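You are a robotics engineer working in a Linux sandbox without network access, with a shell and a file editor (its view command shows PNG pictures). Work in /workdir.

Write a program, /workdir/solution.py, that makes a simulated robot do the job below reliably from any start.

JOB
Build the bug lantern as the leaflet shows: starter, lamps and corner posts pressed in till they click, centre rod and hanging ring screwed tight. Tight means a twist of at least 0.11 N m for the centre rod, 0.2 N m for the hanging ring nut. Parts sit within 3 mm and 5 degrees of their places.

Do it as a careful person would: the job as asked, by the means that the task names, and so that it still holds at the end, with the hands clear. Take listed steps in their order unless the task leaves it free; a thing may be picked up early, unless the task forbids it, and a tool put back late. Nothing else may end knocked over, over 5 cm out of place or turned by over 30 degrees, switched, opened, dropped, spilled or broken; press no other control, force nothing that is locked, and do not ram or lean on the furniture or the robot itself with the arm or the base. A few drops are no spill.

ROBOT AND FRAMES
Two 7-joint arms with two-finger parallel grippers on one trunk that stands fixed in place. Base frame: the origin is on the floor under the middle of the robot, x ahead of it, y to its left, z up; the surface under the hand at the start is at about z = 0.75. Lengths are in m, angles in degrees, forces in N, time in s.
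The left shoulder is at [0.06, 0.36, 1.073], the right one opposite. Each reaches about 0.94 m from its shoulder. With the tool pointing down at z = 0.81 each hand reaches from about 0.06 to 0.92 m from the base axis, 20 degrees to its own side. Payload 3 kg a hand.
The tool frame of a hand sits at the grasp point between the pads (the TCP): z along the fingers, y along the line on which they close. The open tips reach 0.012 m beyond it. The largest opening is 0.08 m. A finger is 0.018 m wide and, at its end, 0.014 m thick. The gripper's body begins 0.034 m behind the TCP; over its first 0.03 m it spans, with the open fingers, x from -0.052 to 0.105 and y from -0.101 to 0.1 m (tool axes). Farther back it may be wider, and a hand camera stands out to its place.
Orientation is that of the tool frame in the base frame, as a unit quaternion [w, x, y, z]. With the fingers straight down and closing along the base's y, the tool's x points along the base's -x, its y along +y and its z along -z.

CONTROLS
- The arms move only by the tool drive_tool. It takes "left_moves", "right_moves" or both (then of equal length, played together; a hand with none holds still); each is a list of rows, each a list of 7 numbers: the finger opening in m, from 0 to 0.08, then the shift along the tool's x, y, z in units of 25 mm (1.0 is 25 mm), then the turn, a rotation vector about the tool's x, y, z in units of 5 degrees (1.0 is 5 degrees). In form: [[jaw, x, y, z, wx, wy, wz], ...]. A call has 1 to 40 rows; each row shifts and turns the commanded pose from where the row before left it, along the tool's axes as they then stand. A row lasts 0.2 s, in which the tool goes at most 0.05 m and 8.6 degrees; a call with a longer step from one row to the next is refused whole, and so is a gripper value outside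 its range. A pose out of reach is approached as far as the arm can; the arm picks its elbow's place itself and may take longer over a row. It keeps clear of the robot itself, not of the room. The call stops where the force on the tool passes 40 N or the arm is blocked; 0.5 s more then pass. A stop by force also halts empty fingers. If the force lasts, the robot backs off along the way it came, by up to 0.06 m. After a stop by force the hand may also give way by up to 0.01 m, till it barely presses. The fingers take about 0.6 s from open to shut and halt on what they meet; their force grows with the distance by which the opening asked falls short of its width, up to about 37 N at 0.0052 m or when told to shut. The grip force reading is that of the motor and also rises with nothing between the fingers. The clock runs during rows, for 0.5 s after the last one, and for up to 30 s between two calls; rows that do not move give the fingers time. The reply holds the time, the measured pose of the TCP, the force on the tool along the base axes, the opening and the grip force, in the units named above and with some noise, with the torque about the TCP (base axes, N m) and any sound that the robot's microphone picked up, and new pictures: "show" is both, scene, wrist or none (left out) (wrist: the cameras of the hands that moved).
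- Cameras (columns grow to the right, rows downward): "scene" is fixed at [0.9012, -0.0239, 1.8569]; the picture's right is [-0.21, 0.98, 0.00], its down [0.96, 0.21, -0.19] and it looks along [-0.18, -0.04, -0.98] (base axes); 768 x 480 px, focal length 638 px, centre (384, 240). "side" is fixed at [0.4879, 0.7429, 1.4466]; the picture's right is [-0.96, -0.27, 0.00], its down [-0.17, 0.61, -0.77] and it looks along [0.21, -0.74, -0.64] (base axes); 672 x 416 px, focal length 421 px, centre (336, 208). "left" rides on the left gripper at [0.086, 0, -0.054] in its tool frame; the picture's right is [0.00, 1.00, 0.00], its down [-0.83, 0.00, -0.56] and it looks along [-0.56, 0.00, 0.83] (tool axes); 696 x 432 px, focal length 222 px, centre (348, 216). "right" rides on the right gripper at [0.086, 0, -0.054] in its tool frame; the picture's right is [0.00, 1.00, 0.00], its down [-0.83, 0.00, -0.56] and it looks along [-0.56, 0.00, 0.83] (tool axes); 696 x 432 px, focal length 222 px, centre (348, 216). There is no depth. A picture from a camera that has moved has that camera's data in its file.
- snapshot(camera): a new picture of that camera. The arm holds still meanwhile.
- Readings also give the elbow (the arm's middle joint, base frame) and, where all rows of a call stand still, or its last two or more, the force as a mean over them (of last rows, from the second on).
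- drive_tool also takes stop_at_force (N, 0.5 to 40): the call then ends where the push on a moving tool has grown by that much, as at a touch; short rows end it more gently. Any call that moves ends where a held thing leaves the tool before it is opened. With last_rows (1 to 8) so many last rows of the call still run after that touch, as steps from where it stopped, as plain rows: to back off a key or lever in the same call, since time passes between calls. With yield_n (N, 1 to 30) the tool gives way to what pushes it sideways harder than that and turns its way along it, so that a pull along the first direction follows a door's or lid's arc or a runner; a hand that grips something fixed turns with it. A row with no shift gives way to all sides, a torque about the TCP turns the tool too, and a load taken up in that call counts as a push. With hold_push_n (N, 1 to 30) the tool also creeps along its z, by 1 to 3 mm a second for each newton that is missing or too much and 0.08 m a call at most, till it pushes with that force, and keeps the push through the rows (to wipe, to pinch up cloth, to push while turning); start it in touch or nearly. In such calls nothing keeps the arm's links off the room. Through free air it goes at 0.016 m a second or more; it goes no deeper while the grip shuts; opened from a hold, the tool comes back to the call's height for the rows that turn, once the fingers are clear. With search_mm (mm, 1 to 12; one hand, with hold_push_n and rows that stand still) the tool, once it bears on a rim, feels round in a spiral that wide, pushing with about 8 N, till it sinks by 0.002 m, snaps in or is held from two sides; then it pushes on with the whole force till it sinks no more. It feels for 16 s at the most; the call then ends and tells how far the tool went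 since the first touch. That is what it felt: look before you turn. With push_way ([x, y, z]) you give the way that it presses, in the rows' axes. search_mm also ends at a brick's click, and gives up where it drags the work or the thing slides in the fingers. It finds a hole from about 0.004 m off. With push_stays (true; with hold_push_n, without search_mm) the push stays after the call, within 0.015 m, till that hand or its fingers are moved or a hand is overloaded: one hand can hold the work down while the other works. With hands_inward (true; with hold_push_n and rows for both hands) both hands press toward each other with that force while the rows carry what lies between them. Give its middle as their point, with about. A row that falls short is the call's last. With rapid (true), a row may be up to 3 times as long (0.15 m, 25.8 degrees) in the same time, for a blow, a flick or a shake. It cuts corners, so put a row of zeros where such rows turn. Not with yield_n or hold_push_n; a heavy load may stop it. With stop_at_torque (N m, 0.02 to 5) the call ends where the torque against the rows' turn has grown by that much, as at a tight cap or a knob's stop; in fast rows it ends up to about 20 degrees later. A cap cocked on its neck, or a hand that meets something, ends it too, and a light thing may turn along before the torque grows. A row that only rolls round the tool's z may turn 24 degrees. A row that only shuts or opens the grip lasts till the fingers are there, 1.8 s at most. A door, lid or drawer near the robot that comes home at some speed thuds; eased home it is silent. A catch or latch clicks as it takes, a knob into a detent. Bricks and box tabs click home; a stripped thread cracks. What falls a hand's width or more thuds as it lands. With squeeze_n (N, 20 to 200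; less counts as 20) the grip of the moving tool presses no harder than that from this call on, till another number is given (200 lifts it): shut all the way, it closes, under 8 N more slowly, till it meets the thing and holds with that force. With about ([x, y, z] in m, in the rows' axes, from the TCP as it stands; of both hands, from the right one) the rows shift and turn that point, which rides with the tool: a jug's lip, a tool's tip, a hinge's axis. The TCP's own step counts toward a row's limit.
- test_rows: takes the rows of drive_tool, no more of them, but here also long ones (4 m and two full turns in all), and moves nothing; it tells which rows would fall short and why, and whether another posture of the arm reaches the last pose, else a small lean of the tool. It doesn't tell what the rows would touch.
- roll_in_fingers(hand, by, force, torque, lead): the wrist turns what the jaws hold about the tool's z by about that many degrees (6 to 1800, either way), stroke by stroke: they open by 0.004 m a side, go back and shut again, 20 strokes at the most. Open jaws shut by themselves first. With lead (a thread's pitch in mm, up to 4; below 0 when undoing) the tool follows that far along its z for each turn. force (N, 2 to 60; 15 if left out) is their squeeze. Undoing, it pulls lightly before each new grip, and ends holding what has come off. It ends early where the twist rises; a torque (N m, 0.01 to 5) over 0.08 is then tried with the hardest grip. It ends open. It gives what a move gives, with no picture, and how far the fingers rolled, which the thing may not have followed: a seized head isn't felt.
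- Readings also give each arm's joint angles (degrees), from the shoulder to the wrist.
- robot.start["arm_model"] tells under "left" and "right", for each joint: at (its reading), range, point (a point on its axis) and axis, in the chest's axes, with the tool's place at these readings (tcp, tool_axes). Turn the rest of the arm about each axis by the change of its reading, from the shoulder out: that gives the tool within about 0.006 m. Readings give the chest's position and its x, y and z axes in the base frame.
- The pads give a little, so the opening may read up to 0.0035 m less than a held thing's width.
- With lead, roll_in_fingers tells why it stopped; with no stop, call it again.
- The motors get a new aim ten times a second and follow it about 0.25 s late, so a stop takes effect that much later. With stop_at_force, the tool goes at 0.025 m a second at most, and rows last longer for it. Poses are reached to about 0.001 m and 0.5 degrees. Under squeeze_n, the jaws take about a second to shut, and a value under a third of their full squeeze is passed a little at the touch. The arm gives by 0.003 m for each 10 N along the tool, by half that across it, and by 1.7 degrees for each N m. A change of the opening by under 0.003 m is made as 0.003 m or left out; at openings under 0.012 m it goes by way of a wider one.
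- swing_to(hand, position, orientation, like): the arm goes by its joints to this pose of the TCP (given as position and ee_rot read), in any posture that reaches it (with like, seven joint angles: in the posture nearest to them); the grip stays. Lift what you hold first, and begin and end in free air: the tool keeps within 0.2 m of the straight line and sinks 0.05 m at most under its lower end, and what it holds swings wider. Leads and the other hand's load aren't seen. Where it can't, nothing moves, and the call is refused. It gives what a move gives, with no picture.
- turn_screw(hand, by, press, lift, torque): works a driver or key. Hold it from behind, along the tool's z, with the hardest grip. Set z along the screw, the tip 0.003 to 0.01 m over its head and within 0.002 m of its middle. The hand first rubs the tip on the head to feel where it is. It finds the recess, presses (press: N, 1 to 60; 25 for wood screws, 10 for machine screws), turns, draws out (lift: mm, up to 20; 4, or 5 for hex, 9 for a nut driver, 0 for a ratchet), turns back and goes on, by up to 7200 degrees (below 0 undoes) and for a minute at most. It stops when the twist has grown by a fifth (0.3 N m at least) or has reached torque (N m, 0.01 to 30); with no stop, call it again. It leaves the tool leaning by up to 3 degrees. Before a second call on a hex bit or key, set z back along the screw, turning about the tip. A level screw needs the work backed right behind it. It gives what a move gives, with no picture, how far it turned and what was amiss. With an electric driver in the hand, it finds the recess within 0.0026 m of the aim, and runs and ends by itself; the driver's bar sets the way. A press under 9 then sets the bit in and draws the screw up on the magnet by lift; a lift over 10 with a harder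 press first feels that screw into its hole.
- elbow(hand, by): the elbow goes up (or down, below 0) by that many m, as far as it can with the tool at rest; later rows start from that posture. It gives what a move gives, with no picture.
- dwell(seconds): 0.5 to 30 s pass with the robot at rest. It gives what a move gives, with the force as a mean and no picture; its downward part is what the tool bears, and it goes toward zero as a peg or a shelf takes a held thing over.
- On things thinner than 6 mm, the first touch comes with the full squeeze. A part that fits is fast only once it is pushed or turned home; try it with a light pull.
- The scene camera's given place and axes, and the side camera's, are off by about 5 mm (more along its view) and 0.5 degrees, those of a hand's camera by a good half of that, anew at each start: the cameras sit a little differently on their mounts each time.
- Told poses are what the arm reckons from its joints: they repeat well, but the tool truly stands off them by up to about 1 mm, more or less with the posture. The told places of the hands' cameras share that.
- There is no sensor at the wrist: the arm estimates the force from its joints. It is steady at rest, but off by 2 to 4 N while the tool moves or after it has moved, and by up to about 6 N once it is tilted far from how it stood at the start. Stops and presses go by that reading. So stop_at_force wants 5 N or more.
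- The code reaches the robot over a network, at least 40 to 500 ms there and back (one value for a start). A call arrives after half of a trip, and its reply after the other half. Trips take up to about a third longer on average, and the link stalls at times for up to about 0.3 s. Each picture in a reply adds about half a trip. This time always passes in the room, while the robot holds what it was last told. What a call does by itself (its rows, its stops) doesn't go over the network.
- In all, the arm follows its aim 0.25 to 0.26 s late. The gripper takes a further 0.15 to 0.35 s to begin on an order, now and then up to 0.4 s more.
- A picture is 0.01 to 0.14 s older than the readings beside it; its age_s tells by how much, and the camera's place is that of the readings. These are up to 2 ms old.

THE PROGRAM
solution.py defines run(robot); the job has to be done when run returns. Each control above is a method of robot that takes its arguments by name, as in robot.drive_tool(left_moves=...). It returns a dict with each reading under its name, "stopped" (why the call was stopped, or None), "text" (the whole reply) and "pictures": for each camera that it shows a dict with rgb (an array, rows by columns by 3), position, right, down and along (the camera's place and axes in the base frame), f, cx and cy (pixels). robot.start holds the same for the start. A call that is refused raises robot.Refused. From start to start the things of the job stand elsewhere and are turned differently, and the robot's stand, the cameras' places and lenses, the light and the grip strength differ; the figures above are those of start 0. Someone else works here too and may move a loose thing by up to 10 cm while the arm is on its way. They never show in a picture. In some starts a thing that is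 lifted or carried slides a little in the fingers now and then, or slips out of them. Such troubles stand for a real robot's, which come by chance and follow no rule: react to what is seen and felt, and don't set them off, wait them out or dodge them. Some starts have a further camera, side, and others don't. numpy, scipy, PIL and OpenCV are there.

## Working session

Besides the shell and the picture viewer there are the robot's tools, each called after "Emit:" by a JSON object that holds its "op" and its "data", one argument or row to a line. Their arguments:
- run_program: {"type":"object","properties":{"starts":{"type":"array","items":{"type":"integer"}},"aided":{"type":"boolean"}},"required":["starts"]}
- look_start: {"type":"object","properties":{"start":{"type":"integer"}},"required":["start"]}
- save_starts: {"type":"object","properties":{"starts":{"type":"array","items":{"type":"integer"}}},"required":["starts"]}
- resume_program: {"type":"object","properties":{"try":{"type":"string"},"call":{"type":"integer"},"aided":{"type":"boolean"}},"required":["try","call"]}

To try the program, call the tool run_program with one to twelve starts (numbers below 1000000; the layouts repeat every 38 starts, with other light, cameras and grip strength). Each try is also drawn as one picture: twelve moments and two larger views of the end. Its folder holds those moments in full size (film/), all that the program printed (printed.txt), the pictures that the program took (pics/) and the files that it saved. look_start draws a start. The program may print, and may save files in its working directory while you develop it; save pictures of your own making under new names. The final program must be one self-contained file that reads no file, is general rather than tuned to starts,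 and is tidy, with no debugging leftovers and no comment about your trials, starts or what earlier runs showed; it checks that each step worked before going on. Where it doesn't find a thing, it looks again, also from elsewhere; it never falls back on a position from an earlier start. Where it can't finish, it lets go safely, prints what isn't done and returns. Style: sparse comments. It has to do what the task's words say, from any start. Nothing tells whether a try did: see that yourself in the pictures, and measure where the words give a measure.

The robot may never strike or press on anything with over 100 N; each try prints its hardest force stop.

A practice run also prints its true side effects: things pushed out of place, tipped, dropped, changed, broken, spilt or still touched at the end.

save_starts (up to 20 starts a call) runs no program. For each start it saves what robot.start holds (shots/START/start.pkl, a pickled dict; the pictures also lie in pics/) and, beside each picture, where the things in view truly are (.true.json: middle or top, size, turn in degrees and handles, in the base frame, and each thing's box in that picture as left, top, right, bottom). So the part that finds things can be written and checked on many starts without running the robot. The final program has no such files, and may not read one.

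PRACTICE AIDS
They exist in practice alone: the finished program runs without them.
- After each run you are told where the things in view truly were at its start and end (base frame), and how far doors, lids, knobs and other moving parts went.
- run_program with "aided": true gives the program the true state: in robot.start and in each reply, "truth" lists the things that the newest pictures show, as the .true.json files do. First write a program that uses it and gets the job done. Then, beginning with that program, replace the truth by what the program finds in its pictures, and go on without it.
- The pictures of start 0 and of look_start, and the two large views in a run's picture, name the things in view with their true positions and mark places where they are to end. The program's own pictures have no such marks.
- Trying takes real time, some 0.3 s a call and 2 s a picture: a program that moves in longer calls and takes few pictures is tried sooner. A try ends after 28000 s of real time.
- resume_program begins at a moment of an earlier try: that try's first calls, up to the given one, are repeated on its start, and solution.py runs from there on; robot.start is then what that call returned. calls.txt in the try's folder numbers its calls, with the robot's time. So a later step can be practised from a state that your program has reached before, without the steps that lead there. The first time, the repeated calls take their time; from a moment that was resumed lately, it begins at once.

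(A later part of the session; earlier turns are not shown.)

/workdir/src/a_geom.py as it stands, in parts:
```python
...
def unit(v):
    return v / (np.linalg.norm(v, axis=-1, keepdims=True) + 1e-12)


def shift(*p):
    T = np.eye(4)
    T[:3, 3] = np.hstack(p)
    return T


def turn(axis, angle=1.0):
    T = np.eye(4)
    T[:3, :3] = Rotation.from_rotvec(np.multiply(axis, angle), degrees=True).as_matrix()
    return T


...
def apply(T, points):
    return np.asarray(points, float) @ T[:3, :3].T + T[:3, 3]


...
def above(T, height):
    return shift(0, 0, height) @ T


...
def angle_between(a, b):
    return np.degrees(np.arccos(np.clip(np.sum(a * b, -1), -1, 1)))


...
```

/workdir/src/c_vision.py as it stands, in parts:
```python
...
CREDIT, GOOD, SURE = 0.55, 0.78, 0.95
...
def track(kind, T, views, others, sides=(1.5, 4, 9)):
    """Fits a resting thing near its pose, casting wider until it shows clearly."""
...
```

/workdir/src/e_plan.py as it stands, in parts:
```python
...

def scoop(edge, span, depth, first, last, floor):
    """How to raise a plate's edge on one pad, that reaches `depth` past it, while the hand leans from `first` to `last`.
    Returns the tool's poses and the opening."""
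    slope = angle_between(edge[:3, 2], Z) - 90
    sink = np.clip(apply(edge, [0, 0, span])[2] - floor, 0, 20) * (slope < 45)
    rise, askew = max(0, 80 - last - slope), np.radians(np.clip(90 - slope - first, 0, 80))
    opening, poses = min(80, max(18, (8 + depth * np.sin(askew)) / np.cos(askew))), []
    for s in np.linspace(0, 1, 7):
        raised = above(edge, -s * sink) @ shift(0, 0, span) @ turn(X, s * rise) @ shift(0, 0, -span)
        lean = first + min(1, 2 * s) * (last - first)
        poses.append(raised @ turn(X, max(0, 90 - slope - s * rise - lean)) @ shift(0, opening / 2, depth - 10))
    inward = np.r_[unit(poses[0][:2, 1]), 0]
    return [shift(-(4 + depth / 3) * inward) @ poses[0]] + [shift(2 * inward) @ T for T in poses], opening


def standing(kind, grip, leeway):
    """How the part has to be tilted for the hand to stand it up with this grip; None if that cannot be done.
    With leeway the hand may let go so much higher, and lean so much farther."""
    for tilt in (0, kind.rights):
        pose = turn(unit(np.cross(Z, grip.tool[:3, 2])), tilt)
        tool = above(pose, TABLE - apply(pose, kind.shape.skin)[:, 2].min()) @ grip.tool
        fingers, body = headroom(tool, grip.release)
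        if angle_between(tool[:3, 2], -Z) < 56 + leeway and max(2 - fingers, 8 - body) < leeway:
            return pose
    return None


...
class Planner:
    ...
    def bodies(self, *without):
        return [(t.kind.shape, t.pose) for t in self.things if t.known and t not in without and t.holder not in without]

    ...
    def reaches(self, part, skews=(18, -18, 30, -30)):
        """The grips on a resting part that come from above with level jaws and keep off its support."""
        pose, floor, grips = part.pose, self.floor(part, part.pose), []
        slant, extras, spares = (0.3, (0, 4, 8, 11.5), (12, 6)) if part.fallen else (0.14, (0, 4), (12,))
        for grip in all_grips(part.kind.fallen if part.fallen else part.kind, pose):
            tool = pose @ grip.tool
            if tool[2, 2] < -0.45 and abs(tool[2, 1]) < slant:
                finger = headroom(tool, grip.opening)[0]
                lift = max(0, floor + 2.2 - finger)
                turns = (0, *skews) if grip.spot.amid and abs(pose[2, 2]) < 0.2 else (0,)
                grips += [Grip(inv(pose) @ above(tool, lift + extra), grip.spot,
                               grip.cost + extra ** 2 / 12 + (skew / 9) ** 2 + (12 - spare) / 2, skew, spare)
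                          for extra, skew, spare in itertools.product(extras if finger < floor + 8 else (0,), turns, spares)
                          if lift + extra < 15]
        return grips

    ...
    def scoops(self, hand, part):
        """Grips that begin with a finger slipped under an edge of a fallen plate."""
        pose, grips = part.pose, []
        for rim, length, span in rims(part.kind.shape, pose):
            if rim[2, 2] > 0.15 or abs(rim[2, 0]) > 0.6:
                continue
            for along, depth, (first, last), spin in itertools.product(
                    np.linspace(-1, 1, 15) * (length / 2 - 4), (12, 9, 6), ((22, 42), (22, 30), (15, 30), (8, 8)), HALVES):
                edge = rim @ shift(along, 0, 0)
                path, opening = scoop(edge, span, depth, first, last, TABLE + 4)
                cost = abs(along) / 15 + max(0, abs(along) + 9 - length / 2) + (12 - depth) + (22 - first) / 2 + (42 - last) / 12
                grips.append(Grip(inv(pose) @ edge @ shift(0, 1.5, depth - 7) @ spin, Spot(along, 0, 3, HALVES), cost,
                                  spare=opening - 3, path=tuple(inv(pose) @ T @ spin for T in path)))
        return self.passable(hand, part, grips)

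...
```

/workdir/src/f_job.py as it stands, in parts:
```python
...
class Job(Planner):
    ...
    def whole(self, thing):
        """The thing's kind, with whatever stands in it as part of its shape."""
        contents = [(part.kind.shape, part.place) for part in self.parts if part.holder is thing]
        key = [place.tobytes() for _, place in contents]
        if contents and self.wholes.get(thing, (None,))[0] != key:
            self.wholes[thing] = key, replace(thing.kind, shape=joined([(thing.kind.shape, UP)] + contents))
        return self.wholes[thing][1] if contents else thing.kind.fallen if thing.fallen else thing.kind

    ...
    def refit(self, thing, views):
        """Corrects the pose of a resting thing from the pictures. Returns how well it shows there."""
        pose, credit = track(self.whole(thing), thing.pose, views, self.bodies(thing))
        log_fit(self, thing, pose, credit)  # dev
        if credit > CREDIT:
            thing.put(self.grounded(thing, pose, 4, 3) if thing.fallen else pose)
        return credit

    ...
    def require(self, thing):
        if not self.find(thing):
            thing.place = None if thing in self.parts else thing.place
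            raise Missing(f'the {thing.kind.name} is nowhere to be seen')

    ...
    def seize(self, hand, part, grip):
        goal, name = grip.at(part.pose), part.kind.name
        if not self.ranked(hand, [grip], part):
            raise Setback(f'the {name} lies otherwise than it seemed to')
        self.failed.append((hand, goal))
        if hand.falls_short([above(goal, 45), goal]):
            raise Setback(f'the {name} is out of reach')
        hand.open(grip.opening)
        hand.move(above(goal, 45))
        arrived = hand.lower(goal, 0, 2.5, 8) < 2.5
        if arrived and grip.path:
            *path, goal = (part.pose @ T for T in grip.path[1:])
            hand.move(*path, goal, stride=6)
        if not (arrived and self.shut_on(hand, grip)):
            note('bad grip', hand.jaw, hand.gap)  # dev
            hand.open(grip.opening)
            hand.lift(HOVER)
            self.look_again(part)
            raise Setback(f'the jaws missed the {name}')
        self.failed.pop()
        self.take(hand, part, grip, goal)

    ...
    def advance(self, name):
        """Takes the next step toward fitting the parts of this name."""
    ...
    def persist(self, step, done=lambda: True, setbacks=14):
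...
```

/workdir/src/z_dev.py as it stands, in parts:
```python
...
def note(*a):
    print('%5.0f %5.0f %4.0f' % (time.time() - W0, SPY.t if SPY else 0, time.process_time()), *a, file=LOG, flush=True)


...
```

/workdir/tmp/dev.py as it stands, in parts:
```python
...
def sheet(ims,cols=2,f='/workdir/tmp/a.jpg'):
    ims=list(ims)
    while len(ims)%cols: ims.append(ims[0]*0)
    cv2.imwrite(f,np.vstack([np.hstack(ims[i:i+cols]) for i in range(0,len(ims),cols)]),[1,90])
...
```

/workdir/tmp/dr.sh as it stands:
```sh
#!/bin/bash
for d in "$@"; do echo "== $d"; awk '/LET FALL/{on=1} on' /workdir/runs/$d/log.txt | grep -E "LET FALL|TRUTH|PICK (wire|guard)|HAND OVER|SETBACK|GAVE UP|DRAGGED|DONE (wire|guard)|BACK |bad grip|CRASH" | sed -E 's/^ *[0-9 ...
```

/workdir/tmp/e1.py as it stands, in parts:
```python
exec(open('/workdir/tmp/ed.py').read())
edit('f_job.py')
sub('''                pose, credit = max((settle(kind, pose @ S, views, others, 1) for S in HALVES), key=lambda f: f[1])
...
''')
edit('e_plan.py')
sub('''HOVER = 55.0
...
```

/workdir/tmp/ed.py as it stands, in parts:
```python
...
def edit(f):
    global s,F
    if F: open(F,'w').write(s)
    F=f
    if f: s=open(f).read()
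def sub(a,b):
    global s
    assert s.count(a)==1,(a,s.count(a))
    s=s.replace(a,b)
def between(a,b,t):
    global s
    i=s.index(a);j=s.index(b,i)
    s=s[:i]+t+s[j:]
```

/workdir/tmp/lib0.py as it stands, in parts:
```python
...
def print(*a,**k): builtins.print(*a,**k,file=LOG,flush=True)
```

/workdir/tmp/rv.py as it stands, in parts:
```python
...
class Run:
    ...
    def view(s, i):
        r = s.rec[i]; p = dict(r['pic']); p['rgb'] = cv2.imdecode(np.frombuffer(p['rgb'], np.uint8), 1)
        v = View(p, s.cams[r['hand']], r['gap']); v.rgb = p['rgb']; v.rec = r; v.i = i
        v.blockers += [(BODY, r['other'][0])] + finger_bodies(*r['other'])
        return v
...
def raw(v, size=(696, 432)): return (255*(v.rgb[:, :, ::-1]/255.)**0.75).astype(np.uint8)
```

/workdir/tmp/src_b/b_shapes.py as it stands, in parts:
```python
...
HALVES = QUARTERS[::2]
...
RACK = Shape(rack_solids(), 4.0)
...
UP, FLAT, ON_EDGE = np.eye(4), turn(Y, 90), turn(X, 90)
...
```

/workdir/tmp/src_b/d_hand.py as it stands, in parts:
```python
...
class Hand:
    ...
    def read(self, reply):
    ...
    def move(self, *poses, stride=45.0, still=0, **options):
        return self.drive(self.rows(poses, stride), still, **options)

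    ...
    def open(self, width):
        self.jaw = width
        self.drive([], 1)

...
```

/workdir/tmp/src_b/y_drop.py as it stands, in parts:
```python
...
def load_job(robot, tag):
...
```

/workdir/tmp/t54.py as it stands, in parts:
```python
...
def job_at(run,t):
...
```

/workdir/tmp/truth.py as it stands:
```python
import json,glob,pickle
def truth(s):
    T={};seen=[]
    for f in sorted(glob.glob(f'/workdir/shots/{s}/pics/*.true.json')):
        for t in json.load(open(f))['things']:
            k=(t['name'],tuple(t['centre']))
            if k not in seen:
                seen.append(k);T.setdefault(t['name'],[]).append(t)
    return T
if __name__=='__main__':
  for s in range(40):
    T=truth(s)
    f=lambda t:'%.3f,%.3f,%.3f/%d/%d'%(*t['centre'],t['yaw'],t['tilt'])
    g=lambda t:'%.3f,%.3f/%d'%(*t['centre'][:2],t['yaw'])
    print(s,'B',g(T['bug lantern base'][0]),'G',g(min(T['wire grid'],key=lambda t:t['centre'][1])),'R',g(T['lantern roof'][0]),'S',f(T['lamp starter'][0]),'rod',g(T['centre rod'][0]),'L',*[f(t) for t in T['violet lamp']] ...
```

```bash
cd /workdir; f(){ awk -v a=$2 -v b=$3 '$2>=a && $2<=b' runs/$1/log.txt | cut -c7-12,17- | sed -E "s/  */ /g; s/q \[[^]]*\]//; s/T \[[^]]*\]//; s/\{'(left|right)_mean.*//; s/\{'stops so.*//" | cut -c1-190 | grep -v "view " ; }; f 016_start2 1270 1335 | head -32; echo; f 016_start25 700 735 | head -24; echo;  f 016_start33 896 925 | head -20; echo; f 016_start33 1060 1082 | head -20
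```

```text
 1276 #484 l drive 34 [660.1 288.4 990.3]  F [-0.8, -0.7, 0.5]  gap 79.9/0 
 1276 seek guard panel 1.27 [679.6 309.2 753.1] z[ 0 -9 100] yaw 2.3 ERR [-0.3 -0.5 -1.1] tilt 5.2/4 yaw 2.3/2.0
 1276 refit guard panel 1.29 [679.6 309.2 752.9] z[ 0 -9 100] yaw 2.3 ERR [-0.3 -0.6 -1.3] tilt 5.3/4 yaw 2.3/2.0
 1276 TRUTH [([0.674, 0.458, 0.806], 0), ([0.676, 0.408, 0.806], 0), ([0.678, 0.358, 0.806], 0), ([0.68, 0.305, 0.806], 4)] in slot
 1276 PICK guard panel left spot(37,100,w3) at [ 37. 0. 100.] along [ -0. 0. -100.] x [-100. 0. -0.] skew 0 drag None cost 5.5 lean 0 [ 5. 35. -0. 102. -0. 43. 7.]
 1309 #486 l drive 19 [717.9 309.2 909.1]  F [1.0, 0.0, -0.1]  gap 79.9/0 
 1309 refit rack 1.10 [721.4 331.5 749.9] z[ 0 0 100] yaw 2.4 
 1309 showing guard panel 0.55 ERR [ 0.2 2.6 -0.3] tilt 0.2/4 yaw 2.4/2.0
 1309 seek rack 0.52 [741.8 382. 751.5] z[ 0 -1 100] yaw 2.4 
 1309 #488 test every row is in reach
 1313 #489 l drive 1 [717.8 309.2 909.2]  F [0.9, 0.0, -0.1]  gap 14.8/0 
 1314 #490 l drive 1 [716.6 309.1 898.4]  F [-0.2, -0.7, 0.5]  gap 14.8/0 
 1316 #491 l drive 1 {'stop_at_force': 8} [717.9 309.6 870.2]  F [-0.8, -0.4, 0.5]  gap 14.8/0 stopped in row 1 (left hand): the force on the tool changed by as much as was asked; the comman
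 1318 #492 l drive 1 {'stop_at_force': 8} [717.7 309.2 870.3]  F [-0.8, -0.4, -0.3]  gap 14.8/0 stopped in row 1 (left hand): the force on the tool changed by as much as was asked; the comma
 1318 bad grip 15.0 14.8
 1319 #493 l drive 1 [717.7 309.2 870.2]  F [-1.0, -0.4, 0.1]  gap 14.8/0 
 1320 #494 l drive 4 [717.5 309.6 925.1]  F [0.2, -1.3, 0.3]  gap 14.8/0 
 1322 #495 l drive 8 [681.3 260.8 990. ]  F [0.2, -1.0, -0.4]  gap 79.9/0 
 1325 #497 l drive 9 [751.8 402.2 989.5]  F [0.8, -1.4, 0.1]  gap 79.9/0 
 1325 seek rack 0.98 [721.3 331.5 749.9] z[ 0 -1 100] yaw 2.3 
 1325 refit rack 0.94 [721.1 331.3 750.1] z[ 0 0 100] yaw 2.3 
 1331 #499 l drive 8 [ 679.6 307.7 1019.7]  F [-0.1, -0.3, -0.4]  gap 79.9/0 
 1331 showing guard panel 0.85 ERR [0. 2.5 0.1] tilt 0.1/4 yaw 2.3/2.0
 1331 SETBACK: the jaws missed the guard panel
 1333 #501 l drive 2 [ 679.7 307.6 1019.7]  F [0.0, -0.4, -0.3]  gap 79.9/0 
 1334 #502 r drive 2 [ 731.7 -169.8 948.6]  F [0.0, 1.0, 0.8]  gap 79.9/0 
 1334 PICK guard panel left spot(37,100,w3) at [ 37. 0. 100.] along [ 0. 0. -100.] x [-100. 0. 0.] skew 0 drag None cost 5.2 lean 0 [ -9. 35. -0. 102. -0. 43. -6.]

 700 #243 r drive 2 [ 500.2 -450.4 1040.8]  F [0.8, 0.1, -1.2]  gap 33.1/0 
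 700 PICK wire grid left spot(16,101,w3) at [ 16. 0. 101.] along [-50. 0. -87.] x [-87. 0. 50.] skew 0 drag None cost 10.7 lean 30 [ 7. 49. 1. 75. 3. 86. 7.]
 713 #244 l drive 21 [684.3 255.3 909.3]  F [0.7, -1.1, -1.8]  gap 80.2/0 
 713 refit rack 1.11 [710.1 381.1 749.7] z[ 0 0 100] yaw 0.0 
 713 showing wire grid 0.68 ERR [ 0.1 4. -0.7] tilt 0.2/4 yaw 0.0/0.0
 713 seek rack 1.09 [710.2 381.2 749.7] z[ 0 0 100] yaw 0.0 
 713 #246 test every row is in reach
 717 #247 l drive 1 [684.2 255.3 909.3]  F [0.7, -1.1, -1.7]  gap 15.2/0 
 718 #248 l drive 1 [683.8 254.7 899.1]  F [0.1, -0.8, -0.5]  gap 15.2/0 
 720 #249 l drive 1 {'stop_at_force': 8} [684.2 254.9 868.8]  F [0.7, -1.5, 0.6]  gap 15.2/0 stopped in row 1 (left hand): the force on the tool changed by as much as was asked; the commande
 722 #250 l drive 1 {'stop_at_force': 8} [684.2 254.7 868.8]  F [0.7, -1.2, 0.3]  gap 15.2/0 stopped in row 1 (left hand): the force on the tool changed by as much as was asked; the commande
 722 bad grip 15.0 15.2
 722 #251 l drive 1 [684.2 254.8 868.8]  F [0.6, -1.2, 0.4]  gap 15.2/0 
 724 #252 l drive 4 [684.2 255. 923. ]  F [-0.5, -2.5, -2.1]  gap 15.2/0 
 727 #253 l drive 11 [669.8 311. 990.3]  F [0.4, -1.1, -1.9]  gap 80.2/0 
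 730 #255 l drive 9 [740.3 450.9 989.6]  F [0.7, -0.6, -2.6]  gap 80.2/0 
 730 seek rack 1.04 [710. 380.9 750. ] z[ 0 0 100] yaw -0.0 
 730 refit rack 1.05 [710. 380.9 750. ] z[ 0 0 100] yaw -0.0 
 735 #257 l drive 11 [ 667.6 254.2 1020. ]  F [0.8, -0.8, -2.6]  gap 80.2/0 
 735 showing wire grid 0.94 ERR [-0. 3.9 -0.1] tilt 0.0/4 yaw -0.0/0.0
 735 SETBACK: the jaws missed the wire grid

 896 #402 l drive 34 [654.5 441.5 989.5]  F [-0.1, -0.7, 0.6]  gap 79.9/0 
 896 seek guard panel 1.13 [685.6 461.6 770.3] z[ -1 -55 84] yaw 0.4 ERR [-0.8 0.1 -0.2] tilt 33.2/34 yaw 0.4/0.0
 896 refit guard panel 1.13 [685.6 461.5 770.2] z[ -1 -55 84] yaw 0.3 ERR [-0.8 0.1 -0.2] tilt 33.1/34 yaw 0.3/0.0
 896 TRUTH [([0.686, 0.433, 0.814], 34), ([0.667, 0.404, 0.806], 4), ([0.667, 0.304, 0.806], 4)] None
 896 PICK guard panel left spot(-37,100,w3) at [-37. 0. 100.] along [ 0. 0. -100.] x [-100. 0. 0.] skew 0 drag None cost 6.9 lean 0 [ 5. 23. -0. 123. -0. 34. 5.]
 915 #404 l drive 20 [631.2 307.7 908.9]  F [0.6, 1.1, 0.9]  gap 79.9/0 
 915 refit rack 0.64 [709.9 328.2 750.2] z[ 0 0 100] yaw -0.2 
 915 seek rack 0.66 [710. 329. 750.3] z[ 0 -1 100] yaw -0.0 
 915 #406 test every row is in reach
 919 #407 l drive 1 [631.2 307.7 909.1]  F [0.6, 1.2, 0.9]  gap 14.6/0 
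 919 #408 l drive 1 [630.6 306.3 899.2]  F [-0.5, 0.5, 2.2]  gap 14.6/0 
 922 #409 l drive 2 {'stop_at_force': 8} [630.7 307. 869.8]  F [-0.5, 1.3, 1.4]  gap 14.6/0 stopped in row 2 (left hand): the force on the tool changed by as much as was asked; the commanded
 923 #410 l drive 1 {'stop_at_force': 8} [630.8 306.9 869.8]  F [-1.5, 0.6, 1.0]  gap 14.6/0 stopped in row 1 (left hand): the force on the tool changed by as much as was asked; the commande
 923 bad grip 15.0 14.6
 924 #411 l drive 1 [630.8 306.9 869.8]  F [-1.5, 0.6, 1.0]  gap 14.6/0 
 925 #412 l drive 4 [630.3 306.7 924.2]  F [0.7, 0.3, 0.4]  gap 14.6/0 

 1064 #461 l drive 6 {'hold_push_n': 9, 'search_mm': 5, 'push_way': [0.04996452235091894, -0.004047450106432948, 0.9987427920410145]} [723.4 305.6 855. ]  F [-1.2, 0.8, 1.7]  gap 2.7/44 stop
 1065 #462 l drive 1 {'stop_at_force': 6} [723.6 305.6 855. ]  F [-1.1, 0.7, 1.5]  gap 2.7/44 stopped in row 1 (left hand): the force on the tool changed by as much as was asked; the command
 1065 felt -0.1 [-3.8 -1.1]
 1066 #463 l drive 1 [723.6 305.6 855. ]  F [-1.2, 0.7, 1.6]  gap 9.5/0 
 1067 #464 l drive 3 [722.9 305.8 900. ]  F [0.0, -0.3, 0.6]  gap 9.5/0 
 1067 showing guard panel 1.36 ERR [1.3 1.7 0.6] tilt 0.1/0 yaw -0.1/0.0
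 1067 BACK guard panel
 1067 PICK guard panel left spot(37,100,w3) at [ 37. 0. 100.] along [ 0. 0. -100.] x [-100. 0. 0.] skew 0 drag None cost 6.6 lean 0 [ -4. 33. 0. 105. 0. 42. -4.]
 1072 #466 l drive 7 [704.8 407.2 909.8]  F [0.1, 1.3, 0.5]  gap 79.9/0 
 1072 refit rack 0.97 [707.5 326. 750.1] z[ 0 0 100] yaw -0.1 
 1072 showing guard panel 0.40 ERR [ 0.5 3.1 -0.1] tilt 0.2/4 yaw -0.1/0.0
 1072 seek rack 0.97 [707.7 325.9 749.6] z[ -1 0 100] yaw 0.0 
 1072 #468 test every row is in reach
 1077 #469 l drive 1 [704.8 407.1 909.8]  F [0.1, 1.3, 0.7]  gap 14.9/0 
 1078 #470 l drive 1 [702.2 403.8 899.1]  F [-0.1, 1.6, 1.3]  gap 14.9/0 
 1080 #471 l drive 2 {'stop_at_force': 8} [703.2 404.2 869.8]  F [-0.4, 0.1, 1.9]  gap 14.9/0 stopped in row 2 (left hand): the force on the tool changed by as much as was asked; the command
 1081 #472 l drive 1 {'stop_at_force': 8} [703. 404.6 869.9]  F [0.6, -0.1, 1.5]  gap 14.9/0 stopped in row 1 (left hand): the force on the tool changed by as much as was asked; the commande
 1081 bad grip 15.0 14.9
 1082 #473 l drive 1 [703. 404.5 869.9]  F [0.6, 0.1, 1.7]  gap 14.9/0 
```

```bash
cd /workdir; tmp/dr.sh 016_start7 | grep -v "bad grip 0" | sed 's/SETBACK: the //; s/PICK //; s/left at//' | cut -c1-70; awk '$2>=1490' runs/016_start7/log.txt | grep -E "(seek|refit) rack|TRUTH" | cut -c7-12,17-150 | head -20
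```

```text
== 016_start7
461 LET FALL grid
482 TRUTH None
482 grid  [ 16. 0. 101.] cost 10.8 lean 30
619 grid does not go in
645 DONE grid
670 SETBACK: there is no way to take the grid
713 SETBACK: there is no way to take the grid
769 SETBACK: there is no way to take the grid
825 SETBACK: there is no way to take the grid
881 SETBACK: there is no way to take the grid
937 SETBACK: there is no way to take the grid
969 grid  [35.1 -0. 98. ] cost 38.5 SCOOP open 18 lean 27
1035 jaws missed the grid
1035 GAVE UP grid the jaws missed the grid
1202 left hand stopped in row 4 (left hand): the held thing left the t
1260 left hand stopped in row 4 (left hand): the held thing left the t
1320 corner post lies otherwise than it seemed to
1336 corner post lies otherwise than it seemed to
1357 corner post lies otherwise than it seemed to
1389 HAND OVER corner post  [ 0. 0. 104.] cost 4.3 [ 580. 93.3 1039.6]
1440 panel  [-37. 0. 100.] cost 5.4 lean 0
1468 LET FALL panel
1493 TRUTH None
1493 panel  [ 37. 0. 100.] cost 5.6 lean 0
1565 DONE panel
1565 panel  [ -0. -0. 110.] cost 39.4 lean 45
1676 rack is nowhere to be seen
1691 panel  [ -0. -0. 110.] cost 39.4 lean 45
1801 rack is nowhere to be seen
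1801 GAVE UP panel the rack is nowhere to be seen
1826 panel  [ -0. -0. 110.] cost 39.4 lean 45
1930 rack is nowhere to be seen
1930 GAVE UP panel the rack is nowhere to be seen
1944 panel  [ -0. -0. 110.] cost 39.4 lean 45
2054 rack is nowhere to be seen
2054 GAVE UP panel the rack is nowhere to be seen
 1493  TRUTH [([0.668, 0.458, 0.806], 0), ([0.668, 0.411, 0.806], 4), ([0.659, 0.383, 0.814], 33), ([0.668, 0.311, 0.806], 4)] None
 1526    refit rack 0.62 [711.2 329.6 750.5] z[  0   0 100] yaw -0.5 
 1526    seek rack 0.62 [711.1 329.7 751.4] z[  0   0 100] yaw -0.6 
 1575    refit rack 0.51 [710.7 331.7 750.9] z[  0   0 100] yaw -0.3 
 1575    seek rack 0.37 [704.3 344.2 749.9] z[  0   1 100] yaw 9.1 
 1589    seek rack 0.45 [686.4 330.3 750.2] z[ -1   0 100] yaw -0.2 
 1589    seek rack 0.57 [708.1 330.1 750.5] z[  0   0 100] yaw -0.2 
 1589    seek rack 0.56 [708.1 330.4 750.4] z[  0   0 100] yaw -0.2 
 1624    seek rack 0.20 [731.5 -85.3 752.4] z[  0   0 100] yaw 18.8 
 1624    seek rack 0.23 [692.3 378.1 753. ] z[  0   0 100] yaw 9.9 
 1624    seek rack 0.21 [735.  -88.7 752.2] z[  0   0 100] yaw 9.4 
 1676    seek rack 0.00  
 1676    seek rack 0.00  
 1676    seek rack 0.00  
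 1703    refit rack 0.53 [710.6 331.  751. ] z[  0   0 100] yaw -0.3 
 1703    seek rack 0.35 [725.9 326.  751.3] z[ -1   0 100] yaw -7.7 
 1717    seek rack 0.45 [685.9 330.3 749.9] z[  0   0 100] yaw -0.3 
 1717    seek rack 0.62 [707.9 329.8 750.2] z[  0   0 100] yaw -0.3 
 1717    seek rack 0.61 [707.9 329.8 750.1] z[  0   0 100] yaw -0.3 
 1755    seek rack 0.17 [710.2 -86.5 752.4] z[  0   0 100] yaw 20.4 
```

```bash
cd /workdir/tmp; cat dev.py; cat > t110.py <<'E'
exec(open('t54.py').read().split("if __name__")[0])
np.set_printoptions(precision=1)
for run,ts in (('016_start7',(1526,1575,1589,1703)),('016_start33',(915,)),('016_start2',(690,1309)),('016_start25',(713,))):
  for t in ts:
    R,i,J=job_at(run,t+0.6); v=R.view(i)
    out=[]
    for kind,others in ((J.whole(J.rack),J.bodies(J.rack)),(J.rack.kind,J.bodies()[:1]+J.bodies()[2:])):
        T,c=track(kind,J.rack.pose,[v],others); out.append('%.2f %s'%(c,T[:3,3]))
        T,c=track(kind,shift(30,20,0)@J.rack.pose,[v],others); out.append('(off %.2f)'%c)
    print(run,t,*out)
E
OMP_NUM_THREADS=1 python3 t110.py
```

```text
import sys,pickle,glob,time,os
for _f in sorted(glob.glob(os.environ.get('SRC','/workdir/src')+'/[a-f]_*.py')): exec(compile(open(_f).read(),_f,'exec'))
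np.set_printoptions(precision=2,suppress=True,linewidth=200)
class Eye:
    def __init__(s,t=(0,0,0),r=(0,0,0)): s.mount=MOUNT@twist(np.r_[t,r]);s.wood=None
def load(f,eyes=None):
    V=[]
    eyes=eyes or {'left':Eye(),'right':Eye()}
    for p in pickle.load(open(f'/workdir/runs/{f}/views.pkl','rb')):
        v=View(p,eyes.get(p['h']) or Eye(),1000*p['gap'] if 'gap' in p else None);v.rgb=p['rgb'];v.raw=p;V.append(v)
    return V
def E3(): return {'left':Eye([1.09,-0.14,5.56],[-0.015,0.305,-0.06]),'right':Eye([1.63,5.13,2.2],[-0.16,0.316,0.095])}
def overlay(v,bodies,others=[],size=700,pad=12,focus=None,blocked=True,gamma=0.65):
    P=[]
    for i,(s,T) in enumerate(bodies):
        e,st,w=outline(v,s,T,[b for j,b in enumerate(bodies) if j!=i]+others+(v.blockers if blocked else []),3000)
        if len(e): P.append(np.c_[v.project(apply(T,e[:,0])),w])
    P=np.vstack(P) if P else np.array([[348,216,1.]])
    Q=P[:,:2] if focus is None else v.project(focus)
    c=(Q.min(0)+Q.max(0))/2;r=(Q.max(0)-Q.min(0)).max()/2+pad;k=size/2/r
    M=np.array([[k,0,size/2-k*c[0]],[0,k,size/2-k*c[1]]])
    im=cv2.warpAffine(v.rgb[:,:,::-1],M,(size,size),flags=cv2.INTER_CUBIC);im=(255*(im/255.)**gamma).astype(np.uint8)
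    for x,y,w in P:
        q=M@[x,y,1];cv2.circle(im,(int(q[0]*8),int(q[1]*8)),9,(0,0,255) if w>0.9 else (255,0,255) if w>0.5 else (255,255,0),-1,cv2.LINE_AA,3)
    return im
def sheet(ims,cols=2,f='/workdir/tmp/a.jpg'):
    ims=list(ims)
    while len(ims)%cols: ims.append(ims[0]*0)
    cv2.imwrite(f,np.vstack([np.hstack(ims[i:i+cols]) for i in range(0,len(ims),cols)]),[1,90])
def at(x,y,z,yaw=0): return shift(x,y,z)@turn(Z,yaw)
import truth as tr
SH={'bug lantern base':BASE,'guard panel':PANEL,'wire grid':GRID,'lantern roof':ROOF,'corner post':POST,'violet lamp':LAMP,'lamp starter':STARTER,'centre rod':ROD}
def true_pose(t):
    h=t['size'][2]*500;T=at(*np.array(t['centre'])*1000,t['yaw'])
    return T@turn(Y,t['tilt'])@shift(0,0,-h)
def true_world(s):
    Tr=tr.truth(s);W={k:[true_pose(t) for t in v] for k,v in Tr.items()}
    g=min(W['wire grid'],key=lambda T:T[1,3]);p=max(W['corner post'],key=lambda T:T[1,3]);W['rack']=[g@inv(SLOTS['rack','wire grid'][0])];W['tray']=[W['centre rod'][0]@inv(ROD_SLOT)]
    return W
SH.update(rack=RACK,tray=TRAY)
def start_views(s,cal=True):
    d=pickle.load(open(f'/workdir/shots/{s}/start.pkl','rb'));V={}
    for h,p in d['pictures'].items():
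        v=V[h]=View(p,Eye(),80 if h in('left','right') else None);v.rgb=p['rgb']
        if v.gap and cal:
            T,q,H=fit(PAIR80,v.tool,[v],[],[3,3,3,.1,.1,.1],about=v.camera,blocked=False);v.source.mount=inv(T)@v.camera
    return d,V
PAIR80=finger_pair(80)
016_start7 1526 0.69 [710.5 330.  750.3] (off 0.51) 0.80 [710.5 329.4 750.4] (off 0.61)
016_start7 1575 0.44 [711.1 330.4 750.7] (off 0.41) 0.66 [709.7 331.  750.2] (off 0.42)
016_start7 1589 0.64 [710.8 330.8 750.7] (off 0.34) 0.95 [711.  329.4 749.9] (off 0.54)
016_start7 1703 0.50 [711.  330.7 751.2] (off 0.40) 0.71 [709.4 330.5 750.2] (off 0.36)
016_start33 915 0.65 [709.9 328.3 750.2] (off 0.45) 0.92 [709.6 330.  749.9] (off 0.54)
016_start2 690 1.18 [710.3 329.9 750.5] (off 0.83) 1.03 [710.1 330.9 750.3] (off 0.81)
016_start2 1309 1.17 [721.3 331.4 750. ] (off 0.58) 0.95 [721.3 332.  750.2] (off 0.70)
016_start25 713 1.11 [710.  381.  749.7] (off 0.74) 0.98 [709.  381.2 750.6] (off 0.67)
```

```bash
cd /workdir; rm -rf tmp/src_016; cp -r src tmp/src_016; cd src; python3 - <<'E'
exec(open('/workdir/tmp/ed.py').read())
edit('e_plan.py')
between('def scoop(edge','def standing(','''def scoop(edge, span, depth, first, last, floor):
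    """How to pinch a plate's edge, with one pad reaching `depth` past it, and raise it until it lies flat in the jaws,
    while the hand leans from `first` to `last`. Returns the tool's poses and the opening."""
    slope = angle_between(edge[:3, 2], Z) - 90
    sink = np.clip(apply(edge, [0, 0, span])[2] - floor, 0, 20) * (slope < 45)
    rise = max(0, 84 - last - slope)

    def stage(s, play=0.0):
        raised = above(edge, -s * sink) @ shift(0, 0, span) @ turn(X, s * rise) @ shift(0, 0, -span)
        askew = np.clip(90 - slope - s * rise - first - min(1, 2 * s) * (last - first), 0, 80)
        gap = min(80, (3 + play + depth * np.sin(np.radians(askew))) / np.cos(np.radians(askew)) + 3 * play)
        return raised @ turn(X, askew) @ shift(0, gap / 2, depth - 10), gap

    start, opening = stage(0, 2.0)
    inward = np.r_[unit(start[:2, 1]), 0]
    return [shift(-(4 + depth / 3) * inward) @ start, shift(inward) @ start] + [stage(s)[0] for s in np.linspace(0.1, 1, 6)], opening


''')
sub("((22, 42), (22, 30), (15, 30), (8, 8)), HALVES):","((30, 42), (22, 42), (22, 30), (15, 30), (8, 8)), HALVES):")
sub("(22 - first) / 2","(30 - first) / 3")
sub('''        slant, extras, spares = (0.3, (0, 4, 8, 11.5), (12, 6)) if part.fallen else (0.14, (0, 4), (12,))
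''','''        slant, extras = (0.3, (0, 4, 8, 11.5)) if part.fallen else (0.14, (0, 4))
        spares = (30,) * part.kind.plate + (12,) + (6,) * part.fallen
''')
sub("(12 - spare) / 2, skew, spare)","3 * spares.index(spare), skew, spare)")
edit('f_job.py')
sub('''            *path, goal = (part.pose @ T for T in grip.path[1:])
            hand.move(*path, goal, stride=6)
''','''            touch, *path, goal = (part.pose @ T for T in grip.path[1:])
            with contextlib.suppress(Setback):
                hand.move(touch, stride=6)
                hand.open(0)
                hand.move(*path, goal, stride=6)
''')
sub('''        pose, credit = track(self.whole(thing), thing.pose, views, self.bodies(thing))
''','''        pose, credit = track(self.whole(thing), thing.pose, views, self.bodies(thing))
        if thing is self.rack and credit < GOOD:  # the plates may lean in their slots
            bare = track(thing.kind, thing.pose, views, [body for body in self.bodies() if body[0] is not RACK])
            pose, credit = max(bare, (pose, credit), key=lambda found: found[1])
''')
edit(None)
E
cat /workdir/tmp/ed.py
cat > /workdir/tmp/res.py <<'E'
exec(open('/workdir/src/y_drop.py').read())
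import glob, re
SETBACKS = int(open('/workdir/tmp/setbacks.txt').read())


def run(robot):
    global CAP
    best = []
    for f in glob.glob('/workdir/runs/01[6-9]_start*/log.txt'):
        L = open(f).read().split('\n')
        for i, l in enumerate(L):
            if 'STATE' in l:
                p = np.array(re.findall(r'\[([^\]]*)\]', L[i - 1])[0].split(), float)
                best.append((abs(float(l.split()[1]) - robot.start['time_s']) / 50 + min(np.linalg.norm(p - 1000 * np.array(robot.start[h + '_position'])) for h in ('left', 'right')), l.split()[4]))
    tag = min(best)[1]
    job = load_job(robot, tag)
    CAP = robot.start['time_s'] + 700
    note('RESUME', tag, min(best)[0])
    part, = [p for p in job.parts if p.fallen][-1:] if sum(p.fallen for p in job.parts) == 1 else [max([p for p in job.parts if p.fallen], key=lambda p: p.pose[2, 3])]
    name = part.kind.name
    try:
        note('LET FALL', name)
        job.require(part)
        try:
            job.persist(lambda: job.advance(name), lambda: part.holder is job.base, SETBACKS)
        except (Setback, robot.Refused) as e:
            note('GAVE UP', name, e)
        note('FINISHED')
    except Exception:
        note('CRASH', traceback.format_exc())
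E
echo 3 > /workdir/tmp/setbacks.txt; /workdir/tmp/build.sh /workdir/tmp/res.py
```

```text
s=F=None
def edit(f):
    global s,F
    if F: open(F,'w').write(s)
    F=f
    if f: s=open(f).read()
def sub(a,b):
    global s
    assert s.count(a)==1,(a,s.count(a))
    s=s.replace(a,b)
def between(a,b,t):
    global s
    i=s.index(a);j=s.index(b,i)
    s=s[:i]+t+s[j:]
2410 solution.py
```

Emit:
{"op": "resume_program", "data": {
  "try": "016_start2",
  "call": 264,
  "aided": true
}}

```text
start 2: the program ran to its end; ended at 810 s after 37 calls; force stops 2, the hardest at 56 N; side effects: bl grid1 is still touched; picture: runs/017_start2/film.png
truly, at the start (base frame, m): bug lantern base middle [0.732, 0.065, 0.773], turned -91.0 degrees; guard panel middle [0.668, 0.458, 0.806], turned 0.0 degrees; guard panel middle [0.668, 0.408, 0.806], turned 0.0 degrees; guard panel middle [0.668, 0.358, 0.806], turned 0.0 degrees; guard panel middle [0.668, 0.308, 0.806], turned 0.0 degrees; wire grid middle [0.668, 0.254, 0.804], turned 0.0 degrees; wire grid middle [0.668, 0.204, 0.804], turned 0.0 degrees; lantern roof middle [0.678, -0.172, 0.772], turned 0.0 degrees; corner post middle [0.795, 0.21, 0.814], turned 0.0 degrees; corner post middle [0.795, 0.29, 0.814], turned 0.0 degrees; corner post middle [0.795, 0.37, 0.814], turned 0.0 degrees; corner post middle [0.795, 0.45, 0.814], turned 0.0 degrees; violet lamp middle [0.902, -0.394, 0.758], turned 48.0 degrees; violet lamp middle [0.916, -0.192, 0.758], turned 70.0 degrees; lamp starter middle [0.612, -0.365, 0.771], turned 0.0 degrees; centre rod middle [0.797, -0.286, 0.834], turned 0.0 degrees
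truly, at the end (base frame, m): bug lantern base middle [0.653, 0.047, 0.773], turned -91.0 degrees; guard panel middle [0.671, 0.461, 0.806], turned 2.0 degrees; guard panel middle [0.672, 0.411, 0.806], turned 2.0 degrees; guard panel middle [0.674, 0.361, 0.806], turned 2.0 degrees; guard panel middle [0.675, 0.311, 0.806], turned 2.0 degrees; wire grid middle [0.682, 0.047, 0.83], turned -91.0 degrees; wire grid middle [0.609, 0.08, 1.06], turned 25.0 degrees; lantern roof middle [0.678, -0.172, 0.772], turned 0.0 degrees; corner post middle [0.805, 0.216, 0.814], turned 2.0 degrees; corner post middle [0.803, 0.296, 0.814], turned 2.0 degrees; corner post middle [0.8, 0.376, 0.814], turned 2.0 degrees; corner post middle [0.798, 0.456, 0.814], turned 2.0 degrees; violet lamp middle [0.654, 0.081, 0.833], turned -91.0 degrees; violet lamp middle [0.653, 0.013, 0.833], turned -91.0 degrees; lamp starter middle [0.597, -0.376, 0.771], turned -60.0 degrees; centre rod middle [0.653, 0.047, 0.866], turned -1.0 degrees
```

```bash
cd /workdir; cat > tmp/lg.sh <<'E'
#!/bin/bash
awk -v a=${2:-0} -v b=${3:-99999} '$2>=a && $2<=b' /workdir/runs/$1/log.txt | cut -c7-12,17- | sed -E "s/  */ /g; s/q \[[^]]*\]//; s/T \[[^]]*\]//; s/\{'(left|right)_mean.*//; s/\{'stops so.*//; s/: the force on the tool changed.*//" | cut -c1-${4:-170} | grep -v " view \|test every"
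E
chmod +x tmp/lg.sh; tmp/lg.sh 017_start2 | tail -45; tail -5 runs/017_start2/log.txt | cut -c1-200
```

```text
 722 #7 l drive 34 [644.2 197.3 989.6]  F [0.9, -1.3, 0.3]  gap 79.9/0 
 722 seek wire grid 1.07 [679. 128.5 752.3] z[ 1 96 27] yaw 179.1 ERR [ 0.7 -0.3 -0.3] tilt 74.5/105 yaw 179.1/-1.0
 722 refit wire grid 1.08 [680.6 224.9 779.4] z[ -2 -96 -27] yaw 179.1 ERR [ 0.7 -0.3 -0.1] tilt 105.6/105 yaw 179.1/-1.0
 722 PICK wire grid left spot(6.57143,0,w3) at [46. 0. 43.4] along [-100. -0. 0.] x [ -0. -0. -100.] skew 0 drag None cost 38.7 SCOOP open 46 lean 21 [ 35. 39. -17. 116. 
 754 #9 l drive 37 [650.2 181.9 831.3]  F [-0.2, -0.7, 0.1]  gap 79.9/0 
 754 refit wire grid 1.04 [680.3 224.5 778. ] z[ -2 -97 -25] yaw 178.9 ERR [ 0.4 -0.9 -0.6] tilt 104.5/105 yaw 178.9/-1.0
 754 SETBACK: the wire grid lies otherwise than it seemed to
 756 #11 l drive 2 [650.1 181.9 831.5]  F [-0.2, -0.6, 0.2]  gap 79.9/0 
 757 #12 r drive 2 [ 510.3 -204.3 948.9]  F [-1.0, 1.9, 1.8]  gap 79.9/0 
 757 PICK wire grid left spot(6.57143,0,w3) at [46. 0. 43.4] along [-100. -0. 0.] x [ 0. 0. -100.] skew 0 drag None cost 40.8 SCOOP open 48 lean 21 [ 34. 39. -17. 116. -2
 765 #13 l drive 5 [651.4 181.4 830.2]  F [-0.1, -0.4, 1.0]  gap 79.9/0 
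 765 refit wire grid 1.02 [680.4 224.6 777.4] z[ -2 -97 -25] yaw 178.9 ERR [ 0.6 -0.8 -1. ] tilt 104.4/105 yaw 178.9/-1.0
 765 SETBACK: the wire grid lies otherwise than it seemed to
 766 #15 l drive 2 [651.3 181.4 830.2]  F [0.0, -0.4, 1.0]  gap 79.9/0 
 768 #16 r drive 2 [ 510.3 -204.2 948.9]  F [-0.8, 1.8, 1.7]  gap 79.9/0 
 768 PICK wire grid left spot(6.57143,0,w3) at [46. 0. 43.4] along [-100. -0. 0.] x [ 0. -0. -100.] skew 0 drag None cost 41.4 SCOOP open 69 lean 18 [ 31. 40. -13. 111. -
 775 #17 l drive 5 [661. 180.9 829.5]  F [0.1, -0.7, 0.4]  gap 79.9/0 
 775 refit wire grid 1.04 [680.1 224.4 777.8] z[ -1 -97 -25] yaw 179.0 ERR [ 0.3 -1. -0.8] tilt 104.7/105 yaw 179.0/-1.0
 778 #20 l drive 1 [661. 180.9 829.5]  F [0.0, -0.7, 0.4]  gap 68.8/0 
 778 #21 l drive 1 [661.7 181.8 820.4]  F [-0.1, -0.7, 0.6]  gap 68.8/0 
 781 #22 l drive 2 {'stop_at_force': 8} [661.4 179.9 776.1]  F [-0.3, -0.6, 3.0]  gap 68.8/0 
 782 #23 l drive 2 [668. 180.2 776.5]  F [-2.5, -0.4, 3.5]  gap 69.2/1 
 784 JUMP corner post [804. 216. 814.] 2.0 1 nearest before [795. 210. 814.]
 784 JUMP corner post [803. 296. 814.] 2.0 0 nearest before [795. 290. 814.]
 784 #24 l drive 1 [669. 179.8 775.6]  F [0.6, -0.8, 3.1]  gap 25.5/38 
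 789 #25 l drive 23 [703.2 160. 842. ]  F [1.8, -0.6, 0.2]  gap 6.7/39 
 790 #26 l drive 1 [703.3 160.1 842.2]  F [1.9, -0.6, 0.2]  gap 6.7/39 
 790 HAND OVER wire grid left spot(-16,101,w3) at [ 16. -0. 101.] along [-50. 0. -87.] x [-87. 0. 50.] skew 0 drag None cost 9.1 [ 560.2 86.8 1017.5] z[ 37 -79 50] yaw 11
 795 #27 l drive 18 [ 566.7 74.8 1078.6]  F [0.3, -0.2, -0.8]  gap 6.7/38 
 795 sight0 0.35 [-0.1 -1.6 0.4 0.8 0.8 0.5] ERR [-32.9 -32.9 -17.3] tilt 61.0/91 yaw 112.7/25.0
 795 sight1 0.33 [-2. -1.8 5.3 0.6 -2.1 0.2] ERR [-30.5 -38.3 -19.2] tilt 58.1/91 yaw 113.3/25.0
 795 sight2 0.34 [-1.8 -1.9 -0.9 0.8 -5.8 0.4] ERR [-31.3 -37.4 -11.9] tilt 54.4/91 yaw 112.9/25.0
 800 #29 r drive 17 [ 612.8 -27.6 1158.4]  F [-0.3, 1.6, 0.3]  gap 79.9/0 
 800 sight0 0.33 [ 0.2 -0.2 0.4 0.2 0.1 0.1] ERR [-31. -32.3 -17.3] tilt 60.3/91 yaw 114.0/25.0
 800 sight1 0.32 [ 0.1 -0.3 0.2 0.1 2.8 0.2] ERR [-31.9 -30.7 -18.4] tilt 63.0/91 yaw 114.0/25.0
 800 sight2 0.29 [-5. 1.2 -4.7 3.7 -2.2 0.8] ERR [-31. -35.8 -9. ] tilt 58.0/91 yaw 107.4/25.0
 802 #32 r drive 1 [ 612.8 -27.7 1158.5]  F [-0.2, 1.6, 0.2]  gap 15.2/0 
 804 #33 r drive 2 [ 600.4 -1.4 1112.4]  F [0.5, 0.2, -1.3]  gap 15.2/0 
 806 #34 r drive 1 {'stop_at_force': 10} [ 593.4 14.9 1081.7]  F [-0.7, 2.2, -0.3]  gap 15.2/0 
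 807 #35 r drive 1 [ 593.7 14.7 1081.7]  F [-0.1, 1.8, -0.2]  gap 0.0/28 
 808 #36 r drive 1 [ 593.7 14.7 1081.7]  F [0.0, 1.7, -0.3]  gap 15.2/0 
 810 #37 r drive 3 [ 613.2 -26.7 1159.7]  F [-0.4, 0.7, -0.2]  gap 15.2/0 
 810 SETBACK: the right hand missed the wire grid
 810 GAVE UP wire grid the right hand missed the wire grid
 810 FINISHED
 1738   808   41     #36 r drive 1  [ 593.7   14.7 1081.7] q [  32   17   -5   97   34   69 -101] F [0.0, 1.7, -0.3] T [-0.2, -0.29, 0.3] gap 15.2/0  {'right_mean force': [-0.08, 1.79, -0.29], 'stops 
 1744   810   41     #37 r drive 3  [ 613.2  -26.7 1159.7] q [  28   16   -6   88   32   80 -100] F [-0.4, 0.7, -0.2] T [-0.03, -0.08, 0.31] gap 15.2/0  {'stops so far': '2, the hardest at 56 N'}
 1744   810   41 SETBACK: the right hand missed the wire grid
 1744   810   41 GAVE UP wire grid the right hand missed the wire grid
 1744   810   41 FINISHED
```

```bash
cd /workdir; head -3 runs/017_start2/log.txt | cut -c1-100; awk '{print $1,$2,$3,$4,$5,$6}' runs/017_start2/log.txt | grep '#' | awk 'NR%4==0'; awk '$2>=700 && $2<=704' runs/016_start2/log.txt | head -1 | cut -c1-50; ls runs/017_start2/film
```

```text
 1422     0    2 JUMP guard panel [668. 409. 806.] 0.0 0 nearest before [668. 459. 806.]
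 1422     0    2 JUMP guard panel [668. 359. 806.] 0.0 0 nearest before [668. 409. 806.]
 1422     0    2 JUMP guard panel [668. 309. 806.] 0.0 0 nearest before [668. 359. 806.]
1460 722 3 #7 l drive
1566 765 33 #13 l drive
1596 775 40 #19 test every
1617 782 40 #23 l drive
1681 795 41 #27 l drive
1728 806 41 #34 r drive
 2239   701  348 JUMP wire grid [679. 181. 770.] 1
00_0s.png
01_27s.png
02_78s.png
03_105s.png
04_127s.png
05_170s.png
06_251s.png
07_355s.png
08_432s.png
09_553s.png
10_656s.png
11_810s.png
```

View /workdir/runs/017_start2/film.png

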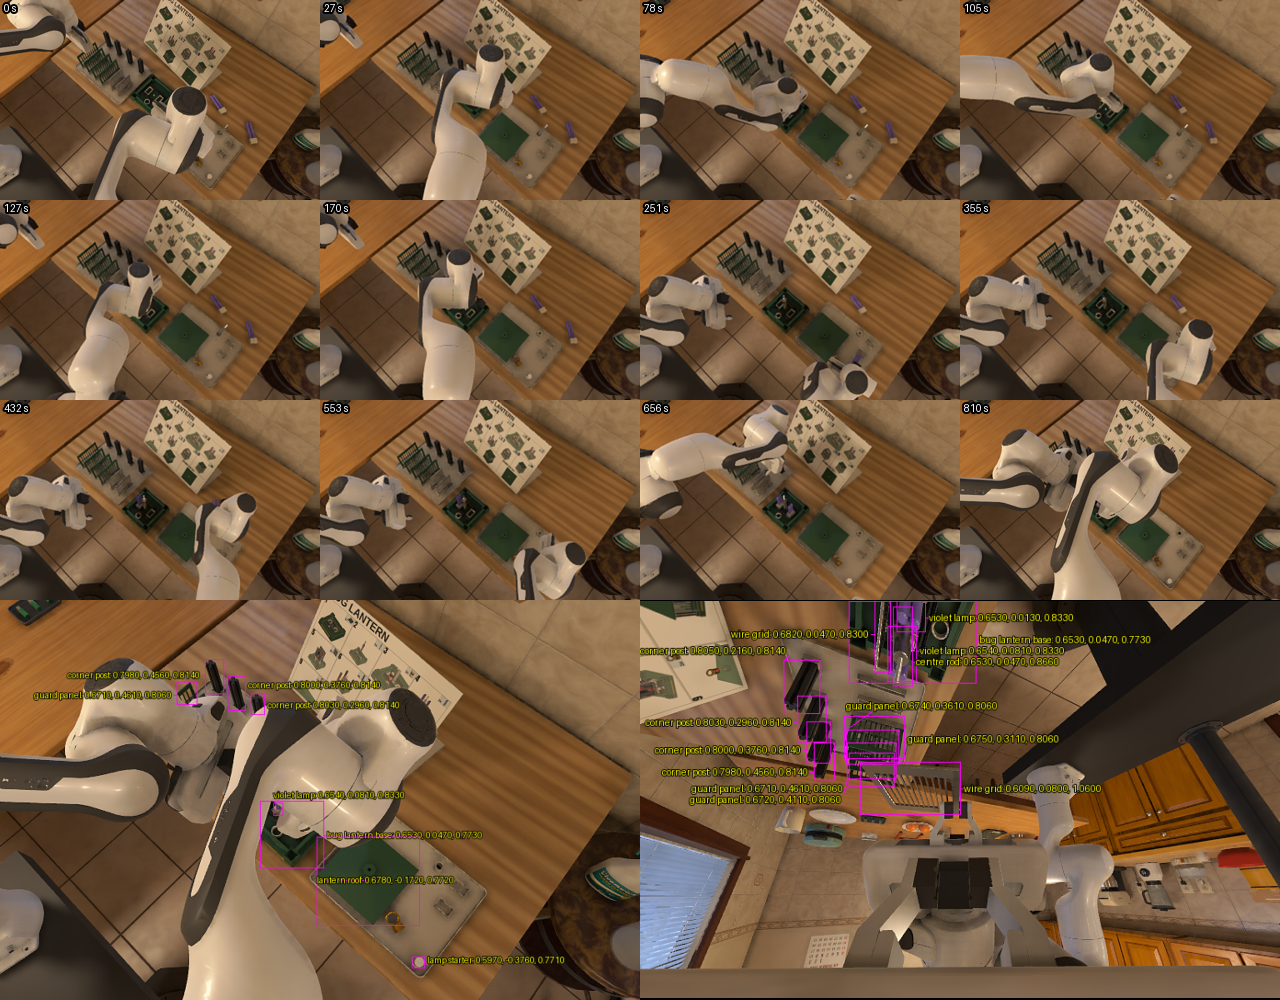

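```bash
cd /workdir/tmp; cat > t111.py <<'E'
exec(open('/workdir/tmp/rv.py').read())
R=Run(sys.argv[1]); ims=[]
for i in map(int,sys.argv[2:]):
    v=R.view(i); im=raw(v)[100:330,200:500]; ims.append(cv2.resize(im,None,fx=2,fy=2,interpolation=cv2.INTER_CUBIC))
sheet(ims)
E
python3 t111.py 017_start2 6 7
```

```text
(no output)
```

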